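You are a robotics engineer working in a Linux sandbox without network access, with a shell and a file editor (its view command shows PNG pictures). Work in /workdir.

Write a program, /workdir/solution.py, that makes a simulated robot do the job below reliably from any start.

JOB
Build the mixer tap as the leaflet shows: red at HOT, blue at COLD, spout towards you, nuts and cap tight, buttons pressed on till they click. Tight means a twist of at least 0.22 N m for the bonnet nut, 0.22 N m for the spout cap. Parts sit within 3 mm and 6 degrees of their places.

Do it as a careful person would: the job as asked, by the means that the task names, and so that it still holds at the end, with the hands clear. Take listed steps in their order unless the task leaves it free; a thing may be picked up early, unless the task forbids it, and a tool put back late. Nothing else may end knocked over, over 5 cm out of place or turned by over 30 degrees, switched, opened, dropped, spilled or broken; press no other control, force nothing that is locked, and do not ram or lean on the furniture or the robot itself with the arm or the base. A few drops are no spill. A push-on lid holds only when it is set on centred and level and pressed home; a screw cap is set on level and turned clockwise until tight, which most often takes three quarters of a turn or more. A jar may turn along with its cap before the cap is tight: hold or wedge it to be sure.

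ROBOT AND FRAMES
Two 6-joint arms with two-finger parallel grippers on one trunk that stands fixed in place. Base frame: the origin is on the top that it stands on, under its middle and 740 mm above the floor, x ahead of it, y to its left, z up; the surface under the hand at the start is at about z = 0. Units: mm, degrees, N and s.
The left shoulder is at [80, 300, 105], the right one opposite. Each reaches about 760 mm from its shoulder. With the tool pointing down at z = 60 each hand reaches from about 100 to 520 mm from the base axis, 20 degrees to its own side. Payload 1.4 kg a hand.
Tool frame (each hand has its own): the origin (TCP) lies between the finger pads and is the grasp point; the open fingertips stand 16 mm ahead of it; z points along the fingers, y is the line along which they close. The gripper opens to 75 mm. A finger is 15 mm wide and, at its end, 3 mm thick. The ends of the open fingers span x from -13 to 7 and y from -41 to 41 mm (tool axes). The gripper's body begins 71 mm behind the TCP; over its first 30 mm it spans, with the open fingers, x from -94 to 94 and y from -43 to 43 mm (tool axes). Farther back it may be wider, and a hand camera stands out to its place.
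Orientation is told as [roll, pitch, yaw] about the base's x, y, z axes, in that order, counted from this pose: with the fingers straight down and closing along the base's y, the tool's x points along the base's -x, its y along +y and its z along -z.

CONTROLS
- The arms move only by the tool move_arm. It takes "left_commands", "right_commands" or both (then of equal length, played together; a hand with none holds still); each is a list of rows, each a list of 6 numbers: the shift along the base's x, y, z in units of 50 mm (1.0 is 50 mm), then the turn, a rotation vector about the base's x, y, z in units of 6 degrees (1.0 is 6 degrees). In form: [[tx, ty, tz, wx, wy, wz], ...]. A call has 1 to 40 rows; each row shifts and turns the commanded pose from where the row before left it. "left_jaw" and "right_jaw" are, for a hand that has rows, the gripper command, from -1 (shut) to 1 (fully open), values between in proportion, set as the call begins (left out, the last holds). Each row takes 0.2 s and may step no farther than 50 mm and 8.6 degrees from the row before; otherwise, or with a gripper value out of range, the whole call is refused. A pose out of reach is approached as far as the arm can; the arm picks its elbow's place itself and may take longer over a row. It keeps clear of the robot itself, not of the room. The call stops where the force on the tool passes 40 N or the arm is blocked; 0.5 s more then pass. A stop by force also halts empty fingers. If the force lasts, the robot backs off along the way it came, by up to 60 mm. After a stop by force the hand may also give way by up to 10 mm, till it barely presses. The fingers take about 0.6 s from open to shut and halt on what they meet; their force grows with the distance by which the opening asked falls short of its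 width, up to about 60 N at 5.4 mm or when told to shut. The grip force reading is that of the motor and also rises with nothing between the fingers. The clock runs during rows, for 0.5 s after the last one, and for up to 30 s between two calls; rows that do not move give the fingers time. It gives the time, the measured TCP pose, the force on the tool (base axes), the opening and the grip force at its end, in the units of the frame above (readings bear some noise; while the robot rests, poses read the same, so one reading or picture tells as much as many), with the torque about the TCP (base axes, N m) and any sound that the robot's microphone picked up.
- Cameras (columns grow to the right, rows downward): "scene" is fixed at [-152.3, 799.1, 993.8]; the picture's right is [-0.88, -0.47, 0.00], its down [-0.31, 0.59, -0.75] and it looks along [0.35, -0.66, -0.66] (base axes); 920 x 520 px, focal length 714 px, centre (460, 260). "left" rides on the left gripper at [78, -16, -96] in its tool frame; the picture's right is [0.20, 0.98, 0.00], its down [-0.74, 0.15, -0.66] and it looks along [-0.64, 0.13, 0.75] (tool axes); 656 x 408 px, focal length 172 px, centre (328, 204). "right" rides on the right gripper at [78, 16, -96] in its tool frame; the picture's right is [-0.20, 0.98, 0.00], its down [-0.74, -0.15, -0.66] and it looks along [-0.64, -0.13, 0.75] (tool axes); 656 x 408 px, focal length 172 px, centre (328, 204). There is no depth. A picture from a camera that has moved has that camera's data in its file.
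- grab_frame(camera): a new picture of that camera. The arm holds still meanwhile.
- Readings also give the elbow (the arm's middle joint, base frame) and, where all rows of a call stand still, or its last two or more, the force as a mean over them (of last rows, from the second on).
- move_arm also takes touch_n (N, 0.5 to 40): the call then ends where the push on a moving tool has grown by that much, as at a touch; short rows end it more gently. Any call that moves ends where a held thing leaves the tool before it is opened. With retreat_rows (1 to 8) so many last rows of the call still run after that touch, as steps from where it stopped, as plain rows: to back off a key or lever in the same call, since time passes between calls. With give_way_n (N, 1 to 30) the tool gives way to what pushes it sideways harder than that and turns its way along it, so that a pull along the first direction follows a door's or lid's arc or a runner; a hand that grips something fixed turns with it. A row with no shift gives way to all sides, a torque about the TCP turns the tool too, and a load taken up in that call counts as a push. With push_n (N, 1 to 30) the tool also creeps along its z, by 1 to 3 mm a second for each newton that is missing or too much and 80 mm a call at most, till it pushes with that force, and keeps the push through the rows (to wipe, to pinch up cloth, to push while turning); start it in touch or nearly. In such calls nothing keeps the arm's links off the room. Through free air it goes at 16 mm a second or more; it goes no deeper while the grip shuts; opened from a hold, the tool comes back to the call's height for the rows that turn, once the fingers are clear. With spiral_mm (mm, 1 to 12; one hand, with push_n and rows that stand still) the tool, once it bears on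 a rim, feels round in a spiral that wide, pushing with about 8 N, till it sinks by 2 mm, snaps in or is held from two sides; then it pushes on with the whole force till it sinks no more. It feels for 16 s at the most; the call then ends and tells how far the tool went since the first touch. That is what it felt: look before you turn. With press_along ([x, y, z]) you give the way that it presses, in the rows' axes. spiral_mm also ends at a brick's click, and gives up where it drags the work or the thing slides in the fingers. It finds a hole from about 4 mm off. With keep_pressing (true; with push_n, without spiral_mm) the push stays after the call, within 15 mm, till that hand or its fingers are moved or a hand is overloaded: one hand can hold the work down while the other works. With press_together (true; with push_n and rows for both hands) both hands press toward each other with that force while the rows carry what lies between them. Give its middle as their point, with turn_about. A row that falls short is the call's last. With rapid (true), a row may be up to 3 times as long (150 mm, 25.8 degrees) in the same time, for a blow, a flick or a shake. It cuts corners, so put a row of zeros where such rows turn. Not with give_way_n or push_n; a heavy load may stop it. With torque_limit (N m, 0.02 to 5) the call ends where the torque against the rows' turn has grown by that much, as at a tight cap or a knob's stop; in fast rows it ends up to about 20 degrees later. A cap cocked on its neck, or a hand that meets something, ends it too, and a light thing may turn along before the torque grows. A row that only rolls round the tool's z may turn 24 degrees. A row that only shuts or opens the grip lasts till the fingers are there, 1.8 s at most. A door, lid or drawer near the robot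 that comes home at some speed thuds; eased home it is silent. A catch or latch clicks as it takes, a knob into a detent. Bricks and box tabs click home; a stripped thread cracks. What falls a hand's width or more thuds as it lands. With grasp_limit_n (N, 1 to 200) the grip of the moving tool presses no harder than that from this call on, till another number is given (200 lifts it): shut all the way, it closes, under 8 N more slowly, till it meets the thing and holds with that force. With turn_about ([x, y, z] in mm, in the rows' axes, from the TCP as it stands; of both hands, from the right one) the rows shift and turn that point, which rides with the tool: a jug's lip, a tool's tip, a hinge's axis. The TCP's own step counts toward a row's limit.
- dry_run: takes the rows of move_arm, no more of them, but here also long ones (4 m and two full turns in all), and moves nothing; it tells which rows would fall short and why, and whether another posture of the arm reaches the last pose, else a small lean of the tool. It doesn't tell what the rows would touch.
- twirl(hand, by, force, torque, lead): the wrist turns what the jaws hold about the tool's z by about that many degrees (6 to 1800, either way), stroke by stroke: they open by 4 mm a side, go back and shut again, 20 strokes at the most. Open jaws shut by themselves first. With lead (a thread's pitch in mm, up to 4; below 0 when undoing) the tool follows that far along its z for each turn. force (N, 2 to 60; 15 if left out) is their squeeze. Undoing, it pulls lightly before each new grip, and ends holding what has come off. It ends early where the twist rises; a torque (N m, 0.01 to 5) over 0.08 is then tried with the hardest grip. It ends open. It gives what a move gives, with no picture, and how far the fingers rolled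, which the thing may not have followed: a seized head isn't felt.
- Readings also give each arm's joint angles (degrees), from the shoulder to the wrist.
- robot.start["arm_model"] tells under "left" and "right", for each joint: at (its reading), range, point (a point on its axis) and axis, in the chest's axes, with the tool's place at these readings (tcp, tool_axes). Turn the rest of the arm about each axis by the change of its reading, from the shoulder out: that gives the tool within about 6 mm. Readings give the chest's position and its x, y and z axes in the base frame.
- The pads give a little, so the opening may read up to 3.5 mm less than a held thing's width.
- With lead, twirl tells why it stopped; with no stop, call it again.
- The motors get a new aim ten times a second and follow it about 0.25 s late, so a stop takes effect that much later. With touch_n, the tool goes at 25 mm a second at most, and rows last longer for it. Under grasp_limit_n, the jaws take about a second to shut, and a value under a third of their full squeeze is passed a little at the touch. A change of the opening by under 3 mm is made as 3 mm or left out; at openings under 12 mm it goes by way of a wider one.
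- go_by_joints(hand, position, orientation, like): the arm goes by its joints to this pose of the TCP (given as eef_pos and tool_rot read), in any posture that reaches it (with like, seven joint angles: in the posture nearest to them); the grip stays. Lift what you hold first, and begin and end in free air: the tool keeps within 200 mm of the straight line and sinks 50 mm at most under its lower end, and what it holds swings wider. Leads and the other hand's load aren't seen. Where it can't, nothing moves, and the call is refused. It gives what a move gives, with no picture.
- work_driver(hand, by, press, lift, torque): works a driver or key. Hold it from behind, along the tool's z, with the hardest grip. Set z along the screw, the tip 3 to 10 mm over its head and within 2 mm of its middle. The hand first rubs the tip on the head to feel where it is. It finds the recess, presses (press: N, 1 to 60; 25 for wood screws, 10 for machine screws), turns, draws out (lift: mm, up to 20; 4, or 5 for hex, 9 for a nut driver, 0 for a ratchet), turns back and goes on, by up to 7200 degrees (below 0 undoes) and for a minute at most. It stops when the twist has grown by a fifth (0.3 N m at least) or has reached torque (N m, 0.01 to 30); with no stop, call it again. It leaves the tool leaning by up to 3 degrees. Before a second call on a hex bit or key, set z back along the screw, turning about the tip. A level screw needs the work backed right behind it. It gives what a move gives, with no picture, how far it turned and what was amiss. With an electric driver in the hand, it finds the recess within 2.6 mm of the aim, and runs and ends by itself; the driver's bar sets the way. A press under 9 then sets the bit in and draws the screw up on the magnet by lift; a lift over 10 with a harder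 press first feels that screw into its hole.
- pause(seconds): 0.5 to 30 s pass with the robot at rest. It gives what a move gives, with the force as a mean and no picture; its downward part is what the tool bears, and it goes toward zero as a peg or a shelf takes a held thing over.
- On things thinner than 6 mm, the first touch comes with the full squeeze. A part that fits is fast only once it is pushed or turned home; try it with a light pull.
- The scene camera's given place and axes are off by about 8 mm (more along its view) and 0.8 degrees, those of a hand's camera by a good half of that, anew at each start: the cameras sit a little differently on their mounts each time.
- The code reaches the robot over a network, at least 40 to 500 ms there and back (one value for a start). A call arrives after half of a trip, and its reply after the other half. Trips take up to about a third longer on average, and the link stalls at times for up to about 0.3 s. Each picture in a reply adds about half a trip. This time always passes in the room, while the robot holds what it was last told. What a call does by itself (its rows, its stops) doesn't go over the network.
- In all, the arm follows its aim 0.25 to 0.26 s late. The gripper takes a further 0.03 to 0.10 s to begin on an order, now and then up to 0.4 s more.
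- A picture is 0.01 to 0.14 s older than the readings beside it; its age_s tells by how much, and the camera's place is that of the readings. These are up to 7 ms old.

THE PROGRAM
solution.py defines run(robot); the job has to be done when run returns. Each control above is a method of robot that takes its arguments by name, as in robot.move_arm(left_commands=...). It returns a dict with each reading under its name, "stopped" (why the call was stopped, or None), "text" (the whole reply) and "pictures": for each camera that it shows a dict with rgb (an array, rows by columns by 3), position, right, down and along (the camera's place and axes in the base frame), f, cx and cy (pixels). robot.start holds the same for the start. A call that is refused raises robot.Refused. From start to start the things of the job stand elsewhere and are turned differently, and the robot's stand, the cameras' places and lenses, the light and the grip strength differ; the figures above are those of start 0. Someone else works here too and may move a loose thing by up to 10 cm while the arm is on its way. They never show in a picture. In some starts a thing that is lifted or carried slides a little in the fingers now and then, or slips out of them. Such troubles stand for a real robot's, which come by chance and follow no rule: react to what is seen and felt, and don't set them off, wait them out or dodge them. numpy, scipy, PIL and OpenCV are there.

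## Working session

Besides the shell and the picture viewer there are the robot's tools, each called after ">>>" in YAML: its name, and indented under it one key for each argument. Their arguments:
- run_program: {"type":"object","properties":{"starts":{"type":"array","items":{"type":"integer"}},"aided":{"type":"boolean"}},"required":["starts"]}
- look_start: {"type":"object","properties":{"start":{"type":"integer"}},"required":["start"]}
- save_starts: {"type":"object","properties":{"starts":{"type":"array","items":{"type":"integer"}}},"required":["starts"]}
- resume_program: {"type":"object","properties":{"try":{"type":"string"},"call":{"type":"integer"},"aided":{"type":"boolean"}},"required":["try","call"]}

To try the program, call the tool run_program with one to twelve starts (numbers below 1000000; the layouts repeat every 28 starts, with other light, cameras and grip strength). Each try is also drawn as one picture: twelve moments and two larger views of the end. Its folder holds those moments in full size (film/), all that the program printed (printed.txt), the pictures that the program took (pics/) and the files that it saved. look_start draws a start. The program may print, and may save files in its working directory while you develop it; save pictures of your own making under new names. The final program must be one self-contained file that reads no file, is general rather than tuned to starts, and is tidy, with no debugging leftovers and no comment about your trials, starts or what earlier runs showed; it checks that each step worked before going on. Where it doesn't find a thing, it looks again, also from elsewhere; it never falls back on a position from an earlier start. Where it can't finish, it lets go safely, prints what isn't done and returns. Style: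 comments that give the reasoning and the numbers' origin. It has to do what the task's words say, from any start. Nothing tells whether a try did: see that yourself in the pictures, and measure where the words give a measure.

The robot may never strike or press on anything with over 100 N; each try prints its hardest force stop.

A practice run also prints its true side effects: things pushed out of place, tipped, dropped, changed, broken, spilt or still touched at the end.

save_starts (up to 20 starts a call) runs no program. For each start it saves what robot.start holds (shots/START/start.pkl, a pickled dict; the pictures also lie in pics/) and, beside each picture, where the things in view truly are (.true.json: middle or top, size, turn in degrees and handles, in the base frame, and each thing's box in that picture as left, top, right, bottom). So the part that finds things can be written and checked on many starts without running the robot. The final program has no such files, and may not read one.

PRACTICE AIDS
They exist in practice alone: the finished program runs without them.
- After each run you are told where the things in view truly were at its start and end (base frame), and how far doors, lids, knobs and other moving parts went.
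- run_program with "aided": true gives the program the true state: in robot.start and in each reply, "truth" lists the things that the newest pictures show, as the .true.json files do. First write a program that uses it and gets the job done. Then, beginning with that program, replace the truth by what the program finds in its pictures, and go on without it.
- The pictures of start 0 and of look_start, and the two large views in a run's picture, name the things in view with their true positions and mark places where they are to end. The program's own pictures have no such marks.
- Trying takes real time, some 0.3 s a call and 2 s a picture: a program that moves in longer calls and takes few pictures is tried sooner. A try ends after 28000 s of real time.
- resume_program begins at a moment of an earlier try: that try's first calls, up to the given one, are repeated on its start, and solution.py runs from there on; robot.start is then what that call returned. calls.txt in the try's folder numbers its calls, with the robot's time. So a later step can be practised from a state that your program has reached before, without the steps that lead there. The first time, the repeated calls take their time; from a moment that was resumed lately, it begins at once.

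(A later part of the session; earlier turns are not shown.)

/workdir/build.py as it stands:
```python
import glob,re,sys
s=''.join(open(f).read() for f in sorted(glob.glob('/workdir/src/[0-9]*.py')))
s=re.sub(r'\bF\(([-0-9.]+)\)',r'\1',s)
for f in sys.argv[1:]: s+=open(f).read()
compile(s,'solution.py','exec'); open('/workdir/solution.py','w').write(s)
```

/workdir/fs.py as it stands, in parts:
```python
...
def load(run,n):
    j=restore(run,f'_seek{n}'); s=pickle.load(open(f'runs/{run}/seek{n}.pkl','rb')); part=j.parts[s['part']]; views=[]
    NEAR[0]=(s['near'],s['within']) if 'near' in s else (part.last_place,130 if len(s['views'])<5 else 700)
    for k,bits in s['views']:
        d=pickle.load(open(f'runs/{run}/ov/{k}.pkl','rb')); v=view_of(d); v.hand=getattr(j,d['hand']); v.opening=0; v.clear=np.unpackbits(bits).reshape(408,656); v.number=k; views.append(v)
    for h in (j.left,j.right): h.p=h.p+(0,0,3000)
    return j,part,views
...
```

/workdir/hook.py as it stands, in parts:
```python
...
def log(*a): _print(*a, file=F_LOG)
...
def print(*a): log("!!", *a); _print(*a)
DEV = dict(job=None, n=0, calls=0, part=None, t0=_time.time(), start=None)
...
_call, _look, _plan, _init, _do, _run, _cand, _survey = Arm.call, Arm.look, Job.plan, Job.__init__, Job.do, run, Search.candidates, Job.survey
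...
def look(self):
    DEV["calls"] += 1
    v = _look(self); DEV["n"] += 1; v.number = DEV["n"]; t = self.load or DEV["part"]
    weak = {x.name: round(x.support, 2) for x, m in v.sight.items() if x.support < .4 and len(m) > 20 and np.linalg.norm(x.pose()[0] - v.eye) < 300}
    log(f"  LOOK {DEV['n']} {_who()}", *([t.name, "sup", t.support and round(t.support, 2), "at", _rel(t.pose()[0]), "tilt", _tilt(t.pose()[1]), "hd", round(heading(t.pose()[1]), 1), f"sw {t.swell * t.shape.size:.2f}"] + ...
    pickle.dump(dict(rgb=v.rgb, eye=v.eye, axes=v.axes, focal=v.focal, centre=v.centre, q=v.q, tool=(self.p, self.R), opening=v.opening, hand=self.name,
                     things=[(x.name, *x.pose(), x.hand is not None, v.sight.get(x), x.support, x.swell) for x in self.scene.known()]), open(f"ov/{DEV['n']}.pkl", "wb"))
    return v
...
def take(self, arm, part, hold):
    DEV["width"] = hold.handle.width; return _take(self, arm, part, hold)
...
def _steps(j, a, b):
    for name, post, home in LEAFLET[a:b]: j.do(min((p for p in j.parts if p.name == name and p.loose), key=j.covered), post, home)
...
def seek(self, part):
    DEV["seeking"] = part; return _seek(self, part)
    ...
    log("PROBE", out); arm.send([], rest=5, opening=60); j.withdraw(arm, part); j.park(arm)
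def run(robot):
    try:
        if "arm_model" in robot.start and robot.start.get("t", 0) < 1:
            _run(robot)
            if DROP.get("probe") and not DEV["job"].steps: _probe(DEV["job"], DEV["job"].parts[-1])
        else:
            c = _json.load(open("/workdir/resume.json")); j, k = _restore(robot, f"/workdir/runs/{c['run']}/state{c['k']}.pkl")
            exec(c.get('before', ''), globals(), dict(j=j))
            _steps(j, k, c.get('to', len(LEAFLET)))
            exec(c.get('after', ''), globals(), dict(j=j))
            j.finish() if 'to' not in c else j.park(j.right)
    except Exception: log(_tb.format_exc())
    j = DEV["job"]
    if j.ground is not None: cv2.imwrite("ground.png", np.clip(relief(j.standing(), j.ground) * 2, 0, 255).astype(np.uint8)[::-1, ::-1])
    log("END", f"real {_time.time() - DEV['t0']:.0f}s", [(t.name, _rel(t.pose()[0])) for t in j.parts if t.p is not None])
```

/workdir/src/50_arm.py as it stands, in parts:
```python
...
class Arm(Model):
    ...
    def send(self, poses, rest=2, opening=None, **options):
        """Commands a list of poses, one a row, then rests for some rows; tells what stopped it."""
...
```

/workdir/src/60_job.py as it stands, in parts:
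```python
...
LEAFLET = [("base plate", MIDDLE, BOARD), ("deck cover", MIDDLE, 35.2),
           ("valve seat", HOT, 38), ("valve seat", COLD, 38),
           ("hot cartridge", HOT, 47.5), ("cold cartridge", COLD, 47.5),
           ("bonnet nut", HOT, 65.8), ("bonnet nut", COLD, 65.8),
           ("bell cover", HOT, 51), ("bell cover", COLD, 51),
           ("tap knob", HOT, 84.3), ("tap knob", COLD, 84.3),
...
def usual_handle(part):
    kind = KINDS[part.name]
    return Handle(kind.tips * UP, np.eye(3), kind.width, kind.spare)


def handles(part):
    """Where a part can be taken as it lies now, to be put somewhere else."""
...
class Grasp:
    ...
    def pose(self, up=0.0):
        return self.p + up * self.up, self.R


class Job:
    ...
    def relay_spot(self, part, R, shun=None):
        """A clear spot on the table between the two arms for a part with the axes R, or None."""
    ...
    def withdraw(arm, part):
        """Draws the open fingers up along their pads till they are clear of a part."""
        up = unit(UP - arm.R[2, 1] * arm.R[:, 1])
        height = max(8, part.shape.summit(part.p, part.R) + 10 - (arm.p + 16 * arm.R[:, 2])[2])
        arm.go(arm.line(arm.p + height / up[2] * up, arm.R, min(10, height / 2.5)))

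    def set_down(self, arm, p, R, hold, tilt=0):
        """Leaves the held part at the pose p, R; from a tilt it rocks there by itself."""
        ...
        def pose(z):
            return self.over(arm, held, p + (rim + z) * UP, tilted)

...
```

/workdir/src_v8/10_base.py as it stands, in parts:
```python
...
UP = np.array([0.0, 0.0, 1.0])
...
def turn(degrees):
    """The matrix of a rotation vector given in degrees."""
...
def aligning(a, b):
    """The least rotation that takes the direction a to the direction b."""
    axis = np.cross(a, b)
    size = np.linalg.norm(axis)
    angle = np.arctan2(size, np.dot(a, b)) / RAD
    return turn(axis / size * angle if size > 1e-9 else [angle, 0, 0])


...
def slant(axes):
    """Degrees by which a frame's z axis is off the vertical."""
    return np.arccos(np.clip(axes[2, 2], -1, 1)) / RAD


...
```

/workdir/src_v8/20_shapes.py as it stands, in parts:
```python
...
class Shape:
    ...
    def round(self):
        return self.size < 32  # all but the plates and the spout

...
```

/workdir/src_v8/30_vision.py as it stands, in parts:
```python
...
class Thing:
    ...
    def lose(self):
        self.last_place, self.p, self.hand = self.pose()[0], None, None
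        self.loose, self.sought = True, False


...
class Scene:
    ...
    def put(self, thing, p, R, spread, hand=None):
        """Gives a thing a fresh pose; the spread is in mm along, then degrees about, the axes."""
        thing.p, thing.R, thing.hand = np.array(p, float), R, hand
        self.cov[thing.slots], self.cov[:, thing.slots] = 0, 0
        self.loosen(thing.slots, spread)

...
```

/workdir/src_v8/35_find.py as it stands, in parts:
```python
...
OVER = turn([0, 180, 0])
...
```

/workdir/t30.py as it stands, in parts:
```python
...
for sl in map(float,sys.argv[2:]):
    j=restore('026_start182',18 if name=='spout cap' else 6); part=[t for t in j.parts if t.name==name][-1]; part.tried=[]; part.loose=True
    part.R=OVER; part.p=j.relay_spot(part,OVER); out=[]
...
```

```bash
cd /workdir; export OMP_NUM_THREADS=1; mv drop.json drop_off.json; python3 - <<'E'
s=open('hook.py').read()
s=s.replace("_steps(j, k, c.get('to', len(LEAFLET)))","_steps(j, c.get('from', k), c.get('to', len(LEAFLET)))")
s=s.replace("def run(robot):\n    try:","""def _lay(j, part, variants):
    def let_go(self, arm, p, R, spread):
        part = arm.load; arm.look(); arm.load = None; held = part.pose()[1]
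        self.scene.put(part, p, aligning(held[:, 2], R[:, 2]) @ held, spread)
        arm.send([], rest=4, opening=min(75, arm.gripped + DEV["v"].get("gape", 11.5))); arm.look(); arm.send([], rest=5); arm.look()
        self.withdraw(arm, part); arm.look()
    Job.let_go = let_go; DEV["part"] = part
    lying = [aligning(UP, turn(way * UP)[:, 0]) for way in (240, 0, 120, 45, 60, 180, 300)]
    while variants:
        part.sought = False
        if part.p is not None: part.lose()
        j.seek(part); s = slant(part.R); log("STATE", round(s))
        if s > 135:
            DEV["v"] = variants.pop(0); rests = [(R, 60, DEV["v"]["slack"]) for R in lying]; log("VARIANT", DEV["v"])
        elif s > 45: DEV["v"] = {}; rests = [(OVER, 75, 25)]
        else: DEV["v"] = {}; rests = [(R, 60, 3) for R in lying]
        plans = []
        for R, *lim in rests:
            spot = j.relay_spot(part, R)
            plans += [(pl, a, spot, R) for a in (j.right, j.left) for pl in [_plan(j, a, part, handles(part)[0], spot, R, 15, *lim)] if pl]
        log("COSTS", [round(p[0].cost) for p in plans])
        pl, a, spot, R = min(plans, key=lambda x: x[0].cost); log("CHOSEN", a.name, pl.take.yaw, pl.take.lean, pl.put.yaw, pl.put.lean, R[:, 2])
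        try: j.take(a, part, pl.take); j.set_down(a, spot, R, pl.put, pl.tilt)
        except Trouble as t: log("T", t)
        part.tried = []
def run(robot):
    try:""")
open('hook.py','w').write(s)
import json
json.dump(dict(run='026_start187',k='_seek3',to=0,before="_lay(j, j.parts[[i for i,p in enumerate(j.parts) if p.p is None][0]], [dict(slack=3.3),dict(slack=3.3),dict(slack=0),dict(slack=0),dict(slack=0)])",**{'from':0}),open('resume.json','w'))
E
python3 build.py hook.py; sed -n 281,286p runs/026_start187/calls.txt
```

```text
281 527.3 s grab_frame
282 531.9 s move_arm
283 532.3 s grab_frame
284 541.9 s dry_run
285 546.0 s move_arm
286 546.5 s dry_run
```

>>> resume_program:
  try: "026_start187"
  call: 283

```text
start 187: the program ran to its end; ended at 727 s after 70 calls; force stops 0; side effects: none; picture: runs/027_start187/film.png
truly, at the start (base frame, mm): base plate middle [340.0, 116.0, 17.0], turned -1.0 degrees; deck cover middle [319.0, 20.0, 8.0], turned 2.0 degrees; valve seat middle [174.0, -176.0, 5.0], turned -68.0 degrees; hot cartridge middle [172.0, 197.0, 39.0], turned -69.0 degrees; bell cover middle [421.0, -239.0, 17.0], turned -90.0 degrees; tap knob middle [391.0, 228.0, 12.0], turned -78.0 degrees; bearing ring middle [173.0, -247.0, 4.0], turned -83.0 degrees; valve seat middle [204.0, -117.0, 5.0], turned -118.0 degrees; bell cover middle [421.0, -330.0, 17.0], turned -98.0 degrees; tap knob middle [546.0, 199.0, 12.0], turned -107.0 degrees; bearing ring middle [213.0, -350.0, 4.0], turned -112.0 degrees; diverter middle [219.0, 215.0, 21.0], turned -69.0 degrees; spout middle [466.0, -412.0, 40.0], turned -84.0 degrees; bonnet nut middle [417.0, -80.0, 7.0], turned -71.0 degrees; hot button middle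 [250.0, -138.0, 6.0], turned -81.0 degrees; bonnet nut middle [423.0, -155.0, 7.0], turned -86.0 degrees
truly, at the end (base frame, mm): base plate middle [323.0, -190.0, 33.0], turned 90.0 degrees; deck cover middle [323.0, -190.0, 43.0], turned 90.0 degrees; hot cartridge middle [323.0, -90.0, 81.0], turned -114.0 degrees; bell cover middle [421.0, -239.0, 17.0], turned -90.0 degrees; tap knob middle [391.0, 228.0, 12.0], turned -78.0 degrees; bearing ring middle [173.0, -247.0, 4.0], turned -83.0 degrees; cold cartridge middle [323.0, -290.0, 81.0], turned -169.0 degrees; bell cover middle [421.0, -330.0, 17.0], turned -98.0 degrees; tap knob middle [546.0, 199.0, 12.0], turned -107.0 degrees; bearing ring middle [213.0, -350.0, 4.0], turned -112.0 degrees; diverter middle [220.0, 215.0, 21.0], turned -68.0 degrees; spout middle [466.0, -412.0, 40.0], turned -84.0 degrees; bonnet nut middle [417.0, -80.0, 7.0], turned -70.0 degrees; hot button middle [250.0, -138.0, 6.0], turned -81.0 degrees; bonnet nut middle [240.0, -1.0, 20.0], turned 135.0 degrees; cold button middle [225.0, -205.0, 6.0], turned -97.0 degrees
```

```bash
cd /workdir; grep -v "settle\|genexpr\|travel/travel" runs/027_start187/log.txt | sed -e "s/'//g; s/  */ /g" | cut -c1-210 | tail -40
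```

```text
 622 #314 l travel/park 34 tcp [-113.6 600.8 166.8] F [-0.4 -0.7 -0.7] w 49.9 g 0.2
 SEEK 2 bonnet nut [236.5 -3.8 18.9] 130 [13, 14, 15]
 FALLEN 3 0.83 [257.4 21.1 13.2] axis [0.0, 0.0, -1.0] hd -180 8s
STATE 180
VARIANT {slack: 3.3}
COSTS [45, 45, 43, 34, 42, 42]
CHOSEN left 305 45 135 48.3 [0.7 0.7 0. ]
 664 #323 r travel/park 16 tcp [ -94.7 -107.4 159.1] F [-0.5 -0.4 -1.1] w 75.0 g 0.0
 LOOK 16 take/approach bonnet nut sup 0.79 at [-66.4 212.3 13.2] tilt [0. 0.] hd 0.0 sw -0.14 
 675 #327 l take/approach 4 tcp [-71.4 218.2 21.1] F [-0.3 -0.9 1.1] w 60.9 g 0.0
 LOOK 17 take/approach bonnet nut sup 0.79 at [-66.4 212.4 13.2] tilt [0. 0.] hd 0.0 sw -0.14 
 680 #330 l take/take 5 {grasp_limit_n: 40, left_jaw: -1.0} tcp [-70.9 219.2 18.5] F [-0.7 1.3 1.5] w 37.1 g 33.7
 681 #331 l take/take 4 tcp [-71.3 220.4 32. ] F [ 0.5 -0.3 -2.3] w 37.1 g 34.3 foot [-66.6 213.7 26.6]
 LOOK 18 take/take bonnet nut sup 0.72 at [-67.2 214.5 26.1] tilt [-0. 0.4] hd -0.1 sw -0.29 inhand [-2. 0.4 9.5] 135.0 
 LOOK 19 _lay/set_down bonnet nut sup 0.74 at [-88.2 183.3 31.3] tilt [40.5 40.3] hd -129.7 sw -0.25 inhand [-1.9 0.4 9.5] 134.4 
 694 #336 l set_down/touch 6 {touch_n: 6} tcp [-91.6 183.1 27.6] F [-0.3 0.6 2.4] w 37.1 g 33.3 foot [-87.9 186.2 19.2]
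 LOOK 20 set_down/let_go bonnet nut sup 0.74 at [-87.8 186.2 19.2] tilt [40.4 40.5] hd -130.4 sw -0.25 inhand [-1.8 0.4 9.5] 134.1 
 696 #338 l set_down/let_go 4 {left_jaw: 0.3} tcp [-91.6 183.6 27.4] F [0. 0.1 1.2] w 48.1 g 0.1
 LOOK 21 set_down/let_go bonnet nut sup 0.76 at [-87.7 183.7 19.8] tilt [40.7 40.3] hd -137.7 sw -0.17 
 699 #340 l set_down/let_go 5 tcp [-91.5 183.7 27.1] F [-0.2 0.4 -0.1] w 48.1 g 0.1
 LOOK 22 set_down/let_go bonnet nut sup 0.79 at [-87.7 183.7 20. ] tilt [40.7 40.3] hd -137.9 sw -0.15 
 701 #342 l let_go/withdraw 6 tcp [-91.3 182.6 61. ] F [-0.1 0. -0.7] w 48.1 g 0.1
 LOOK 23 set_down/let_go bonnet nut sup 0.78 at [-87.7 183.7 20. ] tilt [40.7 40.2] hd -137.9 sw -0.15 
 LOOK 24 _lay/set_down bonnet nut sup 0.84 at [-87.7 183.7 20. ] tilt [40.8 40.2] hd -137.9 sw -0.15 
 710 #346 l travel/park 33 tcp [-114.6 600.9 165.4] F [-0.9 -0.8 -1. ] w 48.1 g 0.0
 SEEK 3 bonnet nut [236.3 -7.3 20. ] 130 [25, 26, 27]
 FALLEN 3 0.75 [236.2 -6.9 19.6] axis [0.71, 0.71, 0.03] hd -8 7s
STATE 88
COSTS []
Traceback (most recent call last):
 File "solution.py", line 2467, in run
 exec(c.get(before, ), globals(), dict(j=j))
 ~~~~^^^^^^^^^^^^^^^^^^^^^^^^^^^^^^^^^^^^^^^^^^^
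 File "<string>", line 1, in <module>
 File "solution.py", line 2456, in _lay
 pl, a, spot, R = min(plans, key=lambda x: x[0].cost); log("CHOSEN", a.name, pl.take.yaw, pl.take.lean, pl.put.yaw, pl.put.lean, R[:, 2])
 ~~~^^^^^^^^^^^^^^^^^^^^^^^^^^^^^^^^
ValueError: min() iterable argument is empty

END real 496s [(base plate, array([ 0.1, 0.3, 30.4])), (deck cover, array([-0.1, -0.2, 34.2])), (valve seat, array([ 0., 100., 38.])), (valve seat, array([ -0., -100., 38.])), (hot cartridge, array([ 0.6, 99.7,
```

```bash
cd /workdir; grep -v "settle\|genexpr\|travel/travel" runs/027_start187/log.txt | sed -e "s/'//g; s/  */ /g" | cut -c1-210 | head -24; python3 cr.py 027_start187 320 "bonnet nut:45:8,9,10,11,12,20,21,22,23,24"
```

```text
 SEEK 1 bonnet nut [236.2 -4.1 18.9] 130 [1, 2, 3]
 FALLEN 3 0.85 [258.6 15.8 13.2] axis [0.0, 0.0, -1.0] hd -180 8s
STATE 180
VARIANT {slack: 3.3}
COSTS [45, 45, 43, 34, 42, 42]
CHOSEN left 305 45 135 48.3 [0.7 0.7 0. ]
 575 #291 r travel/park 16 tcp [ -94.3 -108.3 159.5] F [-0.7 0. -0.3] w 75.0 g 0.0
 LOOK 4 take/approach bonnet nut sup 0.73 at [-65.2 206.9 13.3] tilt [0. 0.] hd 0.0 sw -0.09 
 586 #295 l take/approach 4 tcp [-68.8 214. 22.1] F [0.3 0. 1.7] w 61.0 g 0.0
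 LOOK 5 take/approach bonnet nut sup 0.81 at [-65.2 207. 13.2] tilt [0. 0.] hd 0.0 sw -0.09 
 591 #298 l take/take 5 {grasp_limit_n: 40, left_jaw: -1.0} tcp [-69.7 213.2 18.4] F [0.2 0.8 0.9] w 38.0 g 39.1
 592 #299 l take/take 4 tcp [-69.2 214.5 31.9] F [ 0.4 -0.7 -2.2] w 38.0 g 39.1 foot [-64.8 208.3 26.7]
 LOOK 6 take/take bonnet nut sup 0.86 at [-65.5 208.9 26.4] tilt [ 0.1 -0.2] hd 0.0 sw -0.09 inhand [-2.1 0.4 8.9] 135.9 
 LOOK 7 _lay/set_down bonnet nut sup 0.82 at [-87.1 184.3 29.9] tilt [40.3 40.7] hd -133.0 sw -0.10 inhand [-1.8 0.4 9.3] 133.1 
 605 #304 l set_down/touch 6 {touch_n: 6} tcp [-91. 184.2 27.8] F [-0.3 -2.3 1.5] w 38.0 g 39.6 foot [-87.5 187.3 19.6]
 LOOK 8 set_down/let_go bonnet nut sup 0.77 at [-87.1 187.3 19.7] tilt [40.4 40.5] hd -131.1 sw -0.09 inhand [-1.7 0.4 9.3] 133.0 
 607 #306 l set_down/let_go 4 {left_jaw: 0.32} tcp [-89.8 184.3 27.5] F [1. 1.4 0. ] w 49.9 g 0.0
 LOOK 9 set_down/let_go bonnet nut sup 0.07 at [-87.5 187.3 18.9] tilt [40.5 40.5] hd -135.0 sw -0.09 {bonnet nut: 0.07}
 610 #308 l set_down/let_go 5 tcp [-90.2 183.9 27.6] F [ 0.2 0.6 -0.3] w 49.9 g 0.0
 LOOK 10 set_down/let_go bonnet nut sup 0.06 at [-87.5 187.3 18.9] tilt [40.5 40.5] hd -135.0 sw -0.09 {bonnet nut: 0.06}
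 612 #310 l let_go/withdraw 6 tcp [-89.5 183.4 61.6] F [ 0.9 -0.5 -0.9] w 49.9 g 0.1
 LOOK 11 set_down/let_go bonnet nut sup 0.21 at [-87.5 187.3 18.9] tilt [40.5 40.5] hd -135.0 sw -0.10 {bonnet nut: 0.21}
 LOOK 12 _lay/set_down bonnet nut sup 0.1 at [-87.5 187.3 18.9] tilt [40.5 40.5] hd -135.0 sw -0.10 {bonnet nut: 0.1}
T the bonnet nut is not where it was
```

View /workdir/v/a.png

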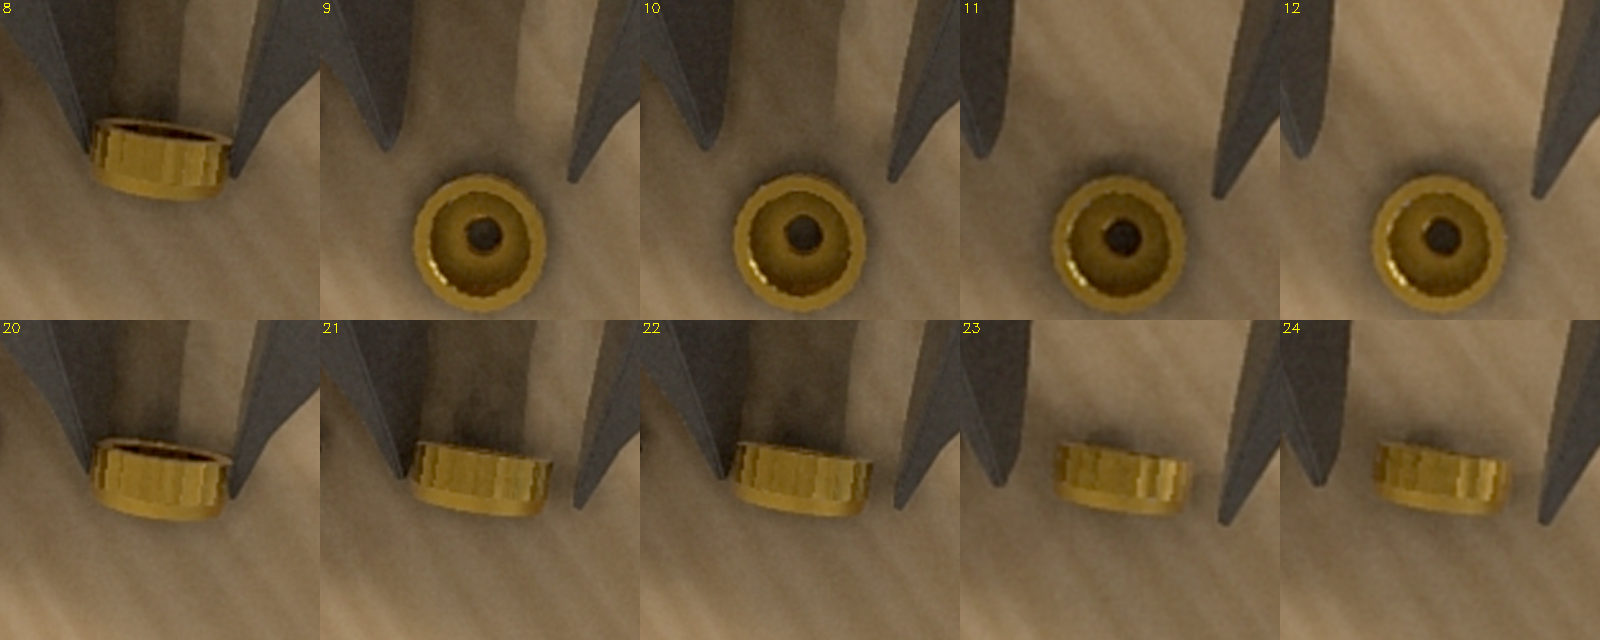

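```bash
cd /workdir; export OMP_NUM_THREADS=1; python3 - <<'E'
s=open('hook.py').read()
s=s.replace("""        self.scene.put(part, p, aligning(held[:, 2], R[:, 2]) @ held, spread)
        arm.send([], rest=4, opening=min(75, arm.gripped + DEV["v"].get("gape", 11.5))); arm.look(); arm.send([], rest=5); arm.look()""",
"""        self.scene.put(part, p, aligning(held[:, 2], R[:, 2]) @ held, spread)
        if DEV["v"].get("ease"):
            arm.send([], rest=4, opening=0, grasp_limit_n=DEV["v"]["ease"]); arm.look()
            arm.send([(arm.order[0] - DEV["v"]["down"] * UP, arm.order[1])], rest=3); arm.look()
        arm.send([], rest=4, opening=min(75, arm.gripped + DEV["v"].get("gape", 11.5))); arm.look()""")
s=s.replace("""elif s > 45: DEV["v"] = {}; rests = [(OVER, 75, 25)]""","""elif s > 45: DEV["v"] = {}; rests = [(OVER, 75, 45)]""")
s=s.replace("""        plans = []
        for R, *lim in rests:""","""        plans = []; handle = handles(part)[0] if s < 45 else usual_handle(part)._replace(tips=0.8 * part.shape.top * UP, axes=OVER)
        for R, *lim in rests:""").replace("_plan(j, a, part, handles(part)[0], spot","_plan(j, a, part, handle, spot")
open('hook.py','w').write(s)
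import json
json.dump(dict(run='026_start182',k='_seek13',to=0,before="_lay(j, j.parts[[i for i,p in enumerate(j.parts) if p.p is None][0]], [dict(slack=3.3,ease=4,down=2),dict(slack=3.3,ease=4,down=2),dict(slack=0),dict(slack=3.3,ease=8,down=2)])",**{'from':0}),open('resume182.json','w'))
json.dump(dict(run='026_start187',k='_seek3',to=0,before="_lay(j, j.parts[[i for i,p in enumerate(j.parts) if p.p is None][0]], [dict(slack=3.3,ease=4,down=2),dict(slack=3.3,ease=4,down=2),dict(slack=3.3,ease=8,down=2),dict(slack=3.3,ease=8,down=2)])",**{'from':0}),open('resume.json','w'))
E
python3 build.py hook.py; python3 -c "
import pickle
print(pickle.load(open('runs/026_start182/state_seek13.pkl','rb'))['calls'])"
```

```text
1174
```

>>> resume_program:
  try: "026_start187"
  call: 283

```text
start 187: the program ran to its end; ended at 1005 s after 192 calls; force stops 0; side effects: none; picture: runs/028_start187/film.png
truly, at the start (base frame, mm): base plate middle [340.0, 116.0, 17.0], turned -1.0 degrees; deck cover middle [319.0, 20.0, 8.0], turned 2.0 degrees; valve seat middle [174.0, -176.0, 5.0], turned -68.0 degrees; hot cartridge middle [172.0, 197.0, 39.0], turned -69.0 degrees; bell cover middle [421.0, -239.0, 17.0], turned -90.0 degrees; tap knob middle [391.0, 228.0, 12.0], turned -78.0 degrees; bearing ring middle [173.0, -247.0, 4.0], turned -83.0 degrees; valve seat middle [204.0, -117.0, 5.0], turned -118.0 degrees; bell cover middle [421.0, -330.0, 17.0], turned -98.0 degrees; tap knob middle [546.0, 199.0, 12.0], turned -107.0 degrees; bearing ring middle [213.0, -350.0, 4.0], turned -112.0 degrees; diverter middle [219.0, 215.0, 21.0], turned -69.0 degrees; spout middle [466.0, -412.0, 40.0], turned -84.0 degrees; bonnet nut middle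 [417.0, -80.0, 7.0], turned -71.0 degrees; hot button middle [250.0, -138.0, 6.0], turned -81.0 degrees; bonnet nut middle [423.0, -155.0, 7.0], turned -86.0 degrees
truly, at the end (base frame, mm): base plate middle [323.0, -190.0, 33.0], turned 90.0 degrees; deck cover middle [323.0, -190.0, 43.0], turned 90.0 degrees; hot cartridge middle [323.0, -90.0, 81.0], turned -114.0 degrees; bell cover middle [421.0, -239.0, 17.0], turned -90.0 degrees; tap knob middle [391.0, 228.0, 12.0], turned -78.0 degrees; bearing ring middle [173.0, -247.0, 4.0], turned -83.0 degrees; cold cartridge middle [323.0, -290.0, 81.0], turned -169.0 degrees; bell cover middle [421.0, -330.0, 17.0], turned -98.0 degrees; tap knob middle [546.0, 199.0, 12.0], turned -107.0 degrees; bearing ring middle [213.0, -350.0, 4.0], turned -112.0 degrees; diverter middle [220.0, 215.0, 21.0], turned -68.0 degrees; spout middle [466.0, -412.0, 40.0], turned -84.0 degrees; bonnet nut middle [417.0, -80.0, 7.0], turned -70.0 degrees; hot button middle [250.0, -138.0, 6.0], turned -81.0 degrees; bonnet nut middle [238.0, 4.0, 20.0], turned -45.0 degrees; cold button middle [225.0, -205.0, 6.0], turned -97.0 degrees
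```

```bash
cd /workdir; grep "STATE\|VARIANT\|CHOSEN\|let_go\|touch\|^T \|Error" runs/028_start187/log.txt | sed -e "s/'//g; s/  */ /g; s/set_down\///; s/bonnet nut//" | cut -c1-150 | head -70; cp resume182.json resume.json
```

```text
STATE 180
VARIANT {slack: 3.3, ease: 4, down: 2}
CHOSEN left 305 45 135 48.3 [0.7 0.7 0. ]
 605 #306 l touch 6 {touch_n: 6} tcp [-91.8 183.1 28. ] F [-0.1 0.1 0.7] w 38.0 g 34.3 foot [-88.1 186.1 19. ]
 LOOK 8 let_go  sup 0.8 at [-87.7 186.4 19. ] tilt [40.5 40.4] hd -130.3 sw -0.03 inhand [-2.1 0.5 10. ] 133.1 
 608 #308 l let_go 4 {grasp_limit_n: 4, left_jaw: -1.0} tcp [-90.7 183.9 28.2] F [ 0. -1.4 1.1] w 38.7 g 6.6
 LOOK 9 let_go  sup 0.73 at [-87. 188.3 19.1] tilt [39.6 41.3] hd -136.6 sw 0.00 
 610 #310 l let_go 4 tcp [-91. 184.8 27.5] F [0.3 1.7 1.6] w 38.7 g 6.9
 LOOK 10 let_go  sup 0.73 at [-86.6 188.3 18.8] tilt [39.6 41.4] hd -136.8 sw -0.07 
 612 #312 l let_go 4 {left_jaw: 0.32} tcp [-91.7 183.4 26.5] F [0.4 0.3 0.5] w 49.7 g 0.1
 LOOK 11 let_go  sup 0.08 at [-86.6 188.2 18.8] tilt [39.6 41.3] hd -136.8 sw -0.07 {bonnet nut: 0.08}
 615 #314 l let_go/withdraw 6 tcp [-90.6 183.7 61.4] F [-0.7 -0.1 -1.3] w 49.7 g 0.0
 LOOK 12 let_go  sup 0.16 at [-86.6 188.2 18.8] tilt [39.6 41.3] hd -136.8 sw -0.07 {bonnet nut: 0.16}
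T the  is not where it was
STATE 180
VARIANT {slack: 3.3, ease: 4, down: 2}
CHOSEN left 305 45 135 48.3 [0.7 0.7 0. ]
 696 #340 l touch 6 {touch_n: 6} tcp [-91.3 182.9 27.5] F [-1.1 -0.1 2.1] w 38.0 g 34.4 foot [-87.8 185.9 19.4]
 LOOK 21 let_go  sup 0.77 at [-87.7 185.6 19.4] tilt [40.6 40.3] hd -130.7 sw -0.02 inhand [-1.7 0.4 9.2] 133.2 
 698 #342 l let_go 4 {grasp_limit_n: 4, left_jaw: -1.0} tcp [-90.6 183.1 27.8] F [-0.2 -1.4 2. ] w 38.6 g 6.4
 LOOK 22 let_go  sup 0.79 at [-85.5 185.7 18.9] tilt [39.8 41.1] hd -137.1 sw -0.03 
 701 #344 l let_go 4 tcp [-90.7 183.4 27.4] F [-0.4 -0.2 2.9] w 38.6 g 6.1
 LOOK 23 let_go  sup 0.69 at [-85.3 185.8 18.9] tilt [39.9 41.1] hd -137.4 sw -0.03 
 703 #346 l let_go 4 {left_jaw: 0.32} tcp [-90.2 182.3 26.2] F [0.2 0.2 0.4] w 49.6 g 0.2
 LOOK 24 let_go  sup 0.03 at [-85.4 185.9 19. ] tilt [39.9 41.1] hd -137.5 sw -0.03 {bonnet nut: 0.03}
 706 #348 l let_go/withdraw 6 tcp [-89.6 182.1 61.3] F [-0.2 0. -1. ] w 49.6 g 0.0
 LOOK 25 let_go  sup 0.1 at [-85.4 185.9 19. ] tilt [39.9 41.1] hd -137.6 sw -0.09 {bonnet nut: 0.1}
T the  is not where it was
STATE 88
CHOSEN right 310 -45 60 0.0 [ 0. 0. -1.]
 765 #372 r touch 6 {touch_n: 6} tcp [-82.1 193.6 32. ] F [ 0.3 -0.1 3.7] w 37.2 g 38.1 foot [-83.1 191.8 22.5]
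 LOOK 34 let_go  sup 0.92 at [-83.1 191.7 22.6] tilt [20.2 35.2] hd 100.2 sw 0.18 inhand [2.2 0. 9.4] -135.4 
 768 #374 r let_go 4 {right_jaw: 0.3} tcp [-82.4 194. 31.3] F [1. 0.3 1.4] w 49.2 g 0.0
 LOOK 35 let_go  sup 0.41 at [-79. 199.5 13.2] tilt [ 0. -0.] hd 110.2 sw 0.18 
 770 #376 r let_go/withdraw 5 tcp [-82.4 193.9 39.9] F [-0.9 -1. -0.4] w 49.2 g 0.0
 LOOK 36 let_go  sup 0.45 at [-79. 199.6 13.2] tilt [ 0. -0.] hd 110.2 sw 0.15 
STATE 180
VARIANT {slack: 3.3, ease: 8, down: 2}
CHOSEN left 305 45 135 48.3 [0.7 0.7 0. ]
 844 #402 l touch 6 {touch_n: 6} tcp [-91.4 184.7 26.4] F [ 0.2 -0.4 1.1] w 37.3 g 37.9 foot [-87.7 187.8 18.9]
 LOOK 45 let_go  sup 0.72 at [-87.6 187.7 18.8] tilt [40.3 40.6] hd -130.6 sw -0.17 inhand [-1.3 0.5 8.8] 134.3 
 846 #404 l let_go 4 {grasp_limit_n: 8, left_jaw: -1.0} tcp [-91.4 184.7 26.3] F [-0.3 1.3 0.4] w 37.8 g 8.9
 LOOK 46 let_go  sup 0.73 at [-86.3 188.3 18.9] tilt [39.5 41.4] hd -138.5 sw -0.18 
 848 #406 l let_go 4 tcp [-91.4 184.8 25.9] F [-1.5 -0.1 2.3] w 37.8 g 9.4
 LOOK 47 let_go  sup 0.72 at [-86.2 188.2 18.8] tilt [39.4 41.4] hd -138.6 sw -0.19 
 851 #408 l let_go 4 {left_jaw: 0.3} tcp [-91. 184. 25.3] F [-0.7 0.6 0.4] w 48.8 g 0.1
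 LOOK 48 let_go  sup 0.07 at [-86.5 188.1 19. ] tilt [39.4 41.5] hd -138.4 sw -0.17 {bonnet nut: 0.07}
 854 #410 l let_go/withdraw 6 tcp [-89.4 184.4 60.7] F [ 0.5 -0.3 -1.1] w 48.8 g 0.1
 LOOK 49 let_go  sup 0.12 at [-86.6 187.9 19.1] tilt [39.3 41.6] hd -138.3 sw -0.17 {bonnet nut: 0.12}
T the  is not where it should be
STATE 89
CHOSEN right 320 -45 60 0.0 [ 0. 0. -1.]
 914 #435 r touch 6 {touch_n: 6} tcp [-82.8 192.2 32.4] F [0.3 0.8 4.6] w 38.0 g 34.7 foot [-83.4 191.3 23. ]
 LOOK 58 let_go  sup 0.95 at [-83.3 191.4 23.3] tilt [20.4 35.1] hd 90.4 sw 0.10 inhand [1.1 0. 9.3] -135.2 
 916 #437 r let_go 4 {right_jaw: 0.32} tcp [-82.8 192.3 31.3] F [-0.4 -0.2 0.4] w 49.0 g 0.2
 LOOK 59 let_go  sup 0.41 at [-78.8 203. 13.2] tilt [ 0. -0.] hd 99.7 sw 0.09 
 919 #439 r let_go/withdraw 5 tcp [-82.8 191.4 38.8] F [ 0.6 -0.3 -0.4] w 49.0 g 0.0
 LOOK 60 let_go  sup 0.5 at [-78.7 203.2 13.2] tilt [ 0. -0.] hd 99.7 sw 0.07 
STATE 180
VARIANT {slack: 3.3, ease: 8, down: 2}
CHOSEN left 305 45 135 48.3 [0.7 0.7 0. ]
 994 #465 l touch 6 {touch_n: 6} tcp [-91.7 184.2 27.5] F [-0.3 1.2 1.7] w 38.1 g 34.6 foot [-88.1 187.2 19.2]
 LOOK 69 let_go  sup 0.72 at [-87.8 187. 19. ] tilt [40.5 40.4] hd -130.2 sw -0.07 inhand [-2.2 0.5 9.3] 136.2 
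 996 #467 l let_go 4 {grasp_limit_n: 8, left_jaw: -1.0} tcp [-90.9 184. 27.2] F [-1.3 3.6 1.4] w 38.7 g 8.3
 LOOK 70 let_go  sup 0.78 at [-87.1 187.1 19. ] tilt [40.2 40.8] hd -134.7 sw -0.07 
 998 #469 l let_go 4 tcp [-91.4 183.8 27. ] F [-1.4 0.2 2.5] w 38.7 g 8.6
 LOOK 71 let_go  sup 0.82 at [-87.1 187.2 19. ] tilt [40.1 40.9] hd -134.7 sw -0.07 
 1001 #471 l let_go 4 {left_jaw: 0.32} tcp [-90.9 184.4 26.6] F [ 1.1 -0.4 3.9] w 49.7 g 0.0
 LOOK 72 let_go  sup 0.36 at [-87.3 187.2 19.2] tilt [40.2 40.8] hd -135.2 sw -0.05 {bonnet nut: 0.36}
 1003 #473 l let_go/withdraw 6 tcp [-90.6 184.1 59.7] F [ 0. -0.1 -0.6] w 49.7 g 0.1
```

>>> resume_program:
  try: "026_start182"
  call: 1174

```text
start 182: the program ran to its end; ended at 2428 s after 150 calls; force stops 0; side effects: none; picture: runs/029_start182/film.png
truly, at the start (base frame, mm): base plate middle [335.0, 116.0, 17.0], turned 0.0 degrees; deck cover middle [326.0, 15.0, 8.0], turned 3.0 degrees; valve seat middle [180.0, -74.0, 5.0], turned -113.0 degrees; hot cartridge middle [235.0, 206.0, 39.0], turned -100.0 degrees; bell cover middle [424.0, -235.0, 17.0], turned -79.0 degrees; tap knob middle [404.0, 229.0, 12.0], turned -80.0 degrees; bearing ring middle [166.0, -215.0, 4.0], turned -85.0 degrees; valve seat middle [219.0, -116.0, 5.0], turned -119.0 degrees; cold cartridge middle [333.0, 188.0, 39.0], turned -100.0 degrees; bell cover middle [418.0, -336.0, 17.0], turned -98.0 degrees; tap knob middle [527.0, 120.0, 12.0], turned -111.0 degrees; bearing ring middle [156.0, -300.0, 4.0], turned -69.0 degrees; diverter middle [284.0, 197.0, 21.0], turned -100.0 degrees; spout middle [383.0, -414.0, 40.0], turned -91.0 degrees; bonnet nut middle [422.0, -73.0, 7.0], turned -98.0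 degrees; hot button middle [235.0, -69.0, 6.0], turned -111.0 degrees
truly, at the end (base frame, mm): base plate middle [323.0, -189.0, 33.0], turned 90.0 degrees; deck cover middle [323.0, -191.0, 43.0], turned 90.0 degrees; bell cover middle [323.0, -91.0, 68.0], turned -50.0 degrees; tap knob middle [323.0, -290.0, 96.0], turned 179.0 degrees; bearing ring middle [323.0, -190.0, 55.0], turned -81.0 degrees; cold cartridge middle [323.0, -290.0, 81.0], turned 164.0 degrees; bell cover middle [322.0, -290.0, 68.0], turned -104.0 degrees; tap knob middle [323.0, -90.0, 96.0], turned -128.0 degrees; bearing ring middle [323.0, -190.0, 96.0], turned -20.0 degrees; diverter middle [323.0, -190.0, 95.0], turned -161.0 degrees; spout middle [250.0, -190.0, 88.0], turned -90.0 degrees; bonnet nut middle [323.0, -290.0, 72.0], turned -132.0 degrees; hot button middle [323.0, -90.0, 114.0], turned -156.0 degrees; cold button middle [323.0, -290.0, 114.0], turned -139.0 degrees; spout cap middle [242.0, 23.0, 11.0], turned -150.0 degrees; buffer middle [278.0, 310.0, 21.0], turned 0.0 degrees
```

```bash
cd /workdir; grep "STATE\|VARIANT\|CHOSEN\|COSTS\|let_go 4\|touch\|^T \|Error\|FALLEN" runs/029_start182/log.txt | sed -e "s/'//g; s/  */ /g; s/set_down\///; s/spout cap//" | cut -c1-150 | head -60; grep "LOOK.*let_go" runs/029_start182/log.txt | awk '{printf "%s:%s ", $2,$7}'
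```

```text
 FALLEN 3 0.72 [239.2 -1.9 19.1] axis [0.0, -0.0, -1.0] hd 180 6s
STATE 180
VARIANT {slack: 3.3, ease: 4, down: 2}
COSTS [72, 42, 43, 40, 41, 39, 40]
CHOSEN right 130 -40 300 -43.3 [0.5 0.9 0. ]
 2146 #1194 r touch 6 {touch_n: 6} tcp [-98.4 182.9 28.3] F [-1.4 -0.7 2. ] w 39.8 g 34.2 foot [-96.4 185.5 21.4]
 2148 #1196 r let_go 4 {grasp_limit_n: 4, right_jaw: -1.0} tcp [-97.8 183.6 29.2] F [-0.2 -0.5 1.1] w 40.6 g 6.6
 2150 #1198 r let_go 4 tcp [-97.6 184.8 28.5] F [-1.4 -1.4 4.7] w 40.6 g 7.0
 2152 #1200 r let_go 4 {right_jaw: 0.37} tcp [-97.4 184.9 28. ] F [ 0.1 -0.2 0.8] w 51.5 g 0.1
T the  is not where it should be
 FALLEN 3 0.78 [251.3 23.3 19.1] axis [0.0, 0.0, -1.0] hd 180 7s
STATE 180
VARIANT {slack: 3.3, ease: 4, down: 2}
COSTS [72, 42, 43, 40, 41, 39, 40]
CHOSEN right 135 -40 300 -43.3 [0.5 0.9 0. ]
 2217 #1224 r touch 6 {touch_n: 6} tcp [-96.6 183.4 28.6] F [-1.1 -0.6 2.2] w 39.8 g 35.3 foot [-94.9 185.4 20.9]
 2219 #1226 r let_go 4 {grasp_limit_n: 4, right_jaw: -1.0} tcp [-96.5 184.4 29.8] F [-0.1 -0.4 1.1] w 40.2 g 8.3
 2221 #1228 r let_go 4 tcp [-96.1 185.2 29.1] F [-1.2 -0.9 4.2] w 40.2 g 8.8
 2223 #1230 r let_go 4 {right_jaw: 0.37} tcp [-96.8 186.3 28.6] F [-0.4 -0.6 0.3] w 51.1 g 0.1
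T the  is not where it was
 FALLEN 3 0.78 [252.7 20.5 19.1] axis [0.0, 0.0, -1.0] hd 180 6s
STATE 180
VARIANT {slack: 0}
COSTS [47, 48, 45, 44, 44]
CHOSEN right 135 -40 300 -40.0 [0.5 0.9 0. ]
 2288 #1255 r touch 6 {touch_n: 6} tcp [-100.3 181.6 28.6] F [ 0.3 -0.7 2.2] w 39.8 g 33.8 foot [-97.7 185.3 20.6]
 2290 #1257 r let_go 4 {right_jaw: 0.37} tcp [-100. 181.3 27.4] F [ 0. -1.1 0.1] w 51.5 g 0.1
 FALLEN 3 0.49 [231.7 -7.9 20. ] axis [0.47, 0.87, 0.12] hd 3 5s
 FALLEN 6 0.54 [231.4 -7.8 19.7] axis [0.46, 0.88, 0.12] hd 15 3s
STATE 85
COSTS [32, 35]
CHOSEN right 310 -60 60 -15.0 [ 0. 0. -1.]
 2353 #1285 r touch 6 {touch_n: 6} tcp [-88.3 197.7 30.5] F [0.1 1.2 2.6] w 39.8 g 34.3 foot [-91.5 191.3 24.8]
 2355 #1287 r let_go 4 {right_jaw: 0.37} tcp [-88.5 198.3 30.1] F [-0.6 0.9 -0.2] w 51.5 g 0.1
T the  is not where it should be
 FALLEN 3 0.77 [249.1 14.3 19.1] axis [0.0, 0.0, -1.0] hd -180 5s
STATE 180
VARIANT {slack: 3.3, ease: 8, down: 2}
COSTS [72, 42, 42, 40, 41, 39, 39]
CHOSEN right 135 -40 300 -43.3 [0.5 0.9 0. ]
 2414 #1312 r touch 6 {touch_n: 6} tcp [-98.7 180.7 29.9] F [ 0.1 0. -1. ] w 39.8 g 35.1 foot [-96.8 183. 21.8] stopped in row 4 (right hand): TOUCH
 2416 #1314 r let_go 4 {grasp_limit_n: 8, right_jaw: -1.0} tcp [-99.5 180.6 30.3] F [ 0.5 0.3 -0.7] w 40.2 g 9.0
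 2418 #1316 r let_go 4 tcp [-99.9 180.2 29.7] F [ 0.4 -0.3 0.8] w 40.2 g 9.4
 2420 #1318 r let_go 4 {right_jaw: 0.37} tcp [-99.9 180.2 29.9] F [-0.1 0. 0.6] w 51.1 g 0.0
T the  is not where it was
8:0.78 9:0.81 10:0.75 11:0.18 12:0.22 21:0.75 22:0.75 23:0.7 24:0.23 25:0.21 34:0.77 35:0.74 36:0.75 48:0.74 49:0.1 50:0.08 59:0.71 60:0.77 61:0.74 62:0.21 63:0.19 
```

```bash
cd /workdir; export OMP_NUM_THREADS=1; grep -n "either_end" src/* | head; grep "SEEK\|FALLEN\|PLAN.*cost\|!!" runs/026_start183/log.txt | sed -e "s/'//g; s/  */ /g" | cut -c1-170 | tail -22; sed -n '/def fallen/,/^    def [a-z]/p' src/35_find.py
```

```text
src/35_find.py:178:        return self.either_end(shape, p, R, heights) if score > 0.4 and shape.round else (score, p, R)
src/35_find.py:180:    def either_end(self, shape, p, R, heights):
 PLAN right base plate [322.9 123.3 13.8] -> [ 326.4 -190.8 34.5] cost 39 tips [-0. -0. -3.] take -90 20 put 90 20.0 tilt 0 1.1s
 PLAN right deck cover [337.3 15.7 -0.3] -> [ 326.4 -190.8 35.2] cost 18 tips [0. 0. 4.] take -90 0 put 90 0.0 tilt 0 0.6s
 PLAN right valve seat [ 180.9 -119.7 0.1] -> [326.9 -90.8 70.2] cost 7 tips [0. 0. 5.] take 55 0 put 40 0.0 tilt 0 0.1s
 PLAN right valve seat [221.7 -78.8 0.1] -> [ 325.9 -290.8 70.2] cost 7 tips [0. 0. 5.] take 55 0 put 0 0.0 tilt 0 0.1s
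!! Trouble: the valve seat was dropped on purpose.
 SEEK 1 valve seat [ 319.4 -278.5 92.6] 130 [59, 60, 61]
 FALLEN 3 0.49 [ 295.4 -214.3 43.4] axis [-1.0, -0.01, -0.04] hd -2 10s
 SEEK 2 valve seat [ 295.4 -214.3 43.4] 50 [59, 60, 61, 62, 63, 64]
 FALLEN 6 0.59 [ 294.2 -235.1 40.9] axis [-0.98, 0.17, -0.05] hd 19 5s
 PLAN right cold button [ 242. -228.3 0. ] -> [240. 0. -0.] cost 12 tips [0. 0. 2.5] take 80 0 put 60 0.0 tilt 0 0.3s
!! Trouble: the valve seat is not where it was.
 SEEK 3 valve seat [ 285. -232.6 40.7] 130 [66, 67, 68]
 FALLEN 3 0.38 [ 286.1 -235. 39.3] axis [1.0, -0.07, -0.04] hd 4 8s
 SEEK 4 valve seat [ 286.1 -235. 39.3] 50 [66, 67, 68, 69, 70, 71]
 FALLEN 6 0.43 [ 286.3 -235.3 39.4] axis [0.99, -0.13, -0.03] hd -30 4s
 SEEK 5 valve seat [ 285. -232.6 40.7] 700 [66, 67, 68, 69, 70, 71, 72, 73, 74, 75, 76, 77, 78, 79, 80, 81, 82, 83, 84, 85, 86, 87]
 FALLEN 22 0.41 [ 290.1 -238.3 25. ] axis [-0.83, 0.03, -0.55] hd -5 46s
 SEEK 6 valve seat [ 290.1 -238.3 25. ] 50 [66, 67, 68, 69, 70, 71, 72, 73, 74, 75, 76, 77, 78, 79, 80, 81, 82, 83, 84, 85, 86, 87, 88, 89, 90]
 FALLEN 25 0.41 [ 287. -236.6 38.5] axis [0.97, -0.25, 0.03] hd -36 5s
!! Giving up: the valve seat is nowhere to be seen.
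!! Not done: valve seat, hot cartridge, cold cartridge, bonnet nut, bonnet nut, bell cover, bell cover, tap knob, tap knob, hot button, cold button, diverter, bearing rin
    def fallen(self, shape, attitudes, near, within, heights):
        """The best pose for a shape that may lie anyhow on a relief: (share of edges met, p, R)."""
        known = relief([thing for thing in self.scene.known() if thing.hand is None])
        # The leaflet, down to its foot, and the walls: nothing rests on them.
        steep = (cv2.dilate(np.uint8(heights > np.maximum(known, 45)), disc(30)) > 0) & (heights > known)
        heights = heights * ~steep
        for view in self.views:
            self.heed[view] = view.clear * self.before_table(view, steep)
            self.novel[view] = self.heed[view] * self.unexplained(view)

        def best(guesses, count):
            nudged = [(colour, *self.nudge(Thing("guess", shape, p, R))) for colour, p, R in guesses]
            nudged = sorted(nudged, key=lambda guess: -guess[0] ** 0.3 * guess[1])[:count]
            found = [(colour, *self.refine(guess)) for colour, _, guess in nudged]
            return [(colour, score, p, R) for colour, score, p, R in found
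                    if p[2] + shape.lowest(R) > -4 and gap(shape, p, R, heights) < 5]

        found = best(self.in_space(shape, attitudes, near, within, known + 999 * steep, heights), 30)
        # The edges pull from a few pixels only, so the best guesses are tried turned a little.
        little = shape.middle, [turn(angle * axis) for axis in np.eye(3) for angle in (-20, -10, -4, 4, 10, 20)]
        # The spout's hub has most of its edges and fits either way up; only the tube tells.
        over = HUB / 2 * UP, [turn(angle * UP) @ turn([roll, 0, 0]) for angle in range(-20, 21, 4) for roll in (0, 180)]
        for pivot, turns in (little, over, little) if shape is SHAPES["spout"] else (little, little):
            found = sorted(found, key=lambda guess: -guess[0] ** 0.3 * guess[1])[:4]
            found += best([(colour, p + (R - R @ by) @ pivot, R @ by) for colour, _, p, R in found for by in turns], 12)
        _, score, p, R = max(found, key=lambda guess: guess[0] ** 0.3 * guess[1], default=(0, 0, None, None))
        return self.either_end(shape, p, R, heights) if score > 0.4 and shape.round else (score, p, R)

    def either_end(self, shape, p, R, heights):
```

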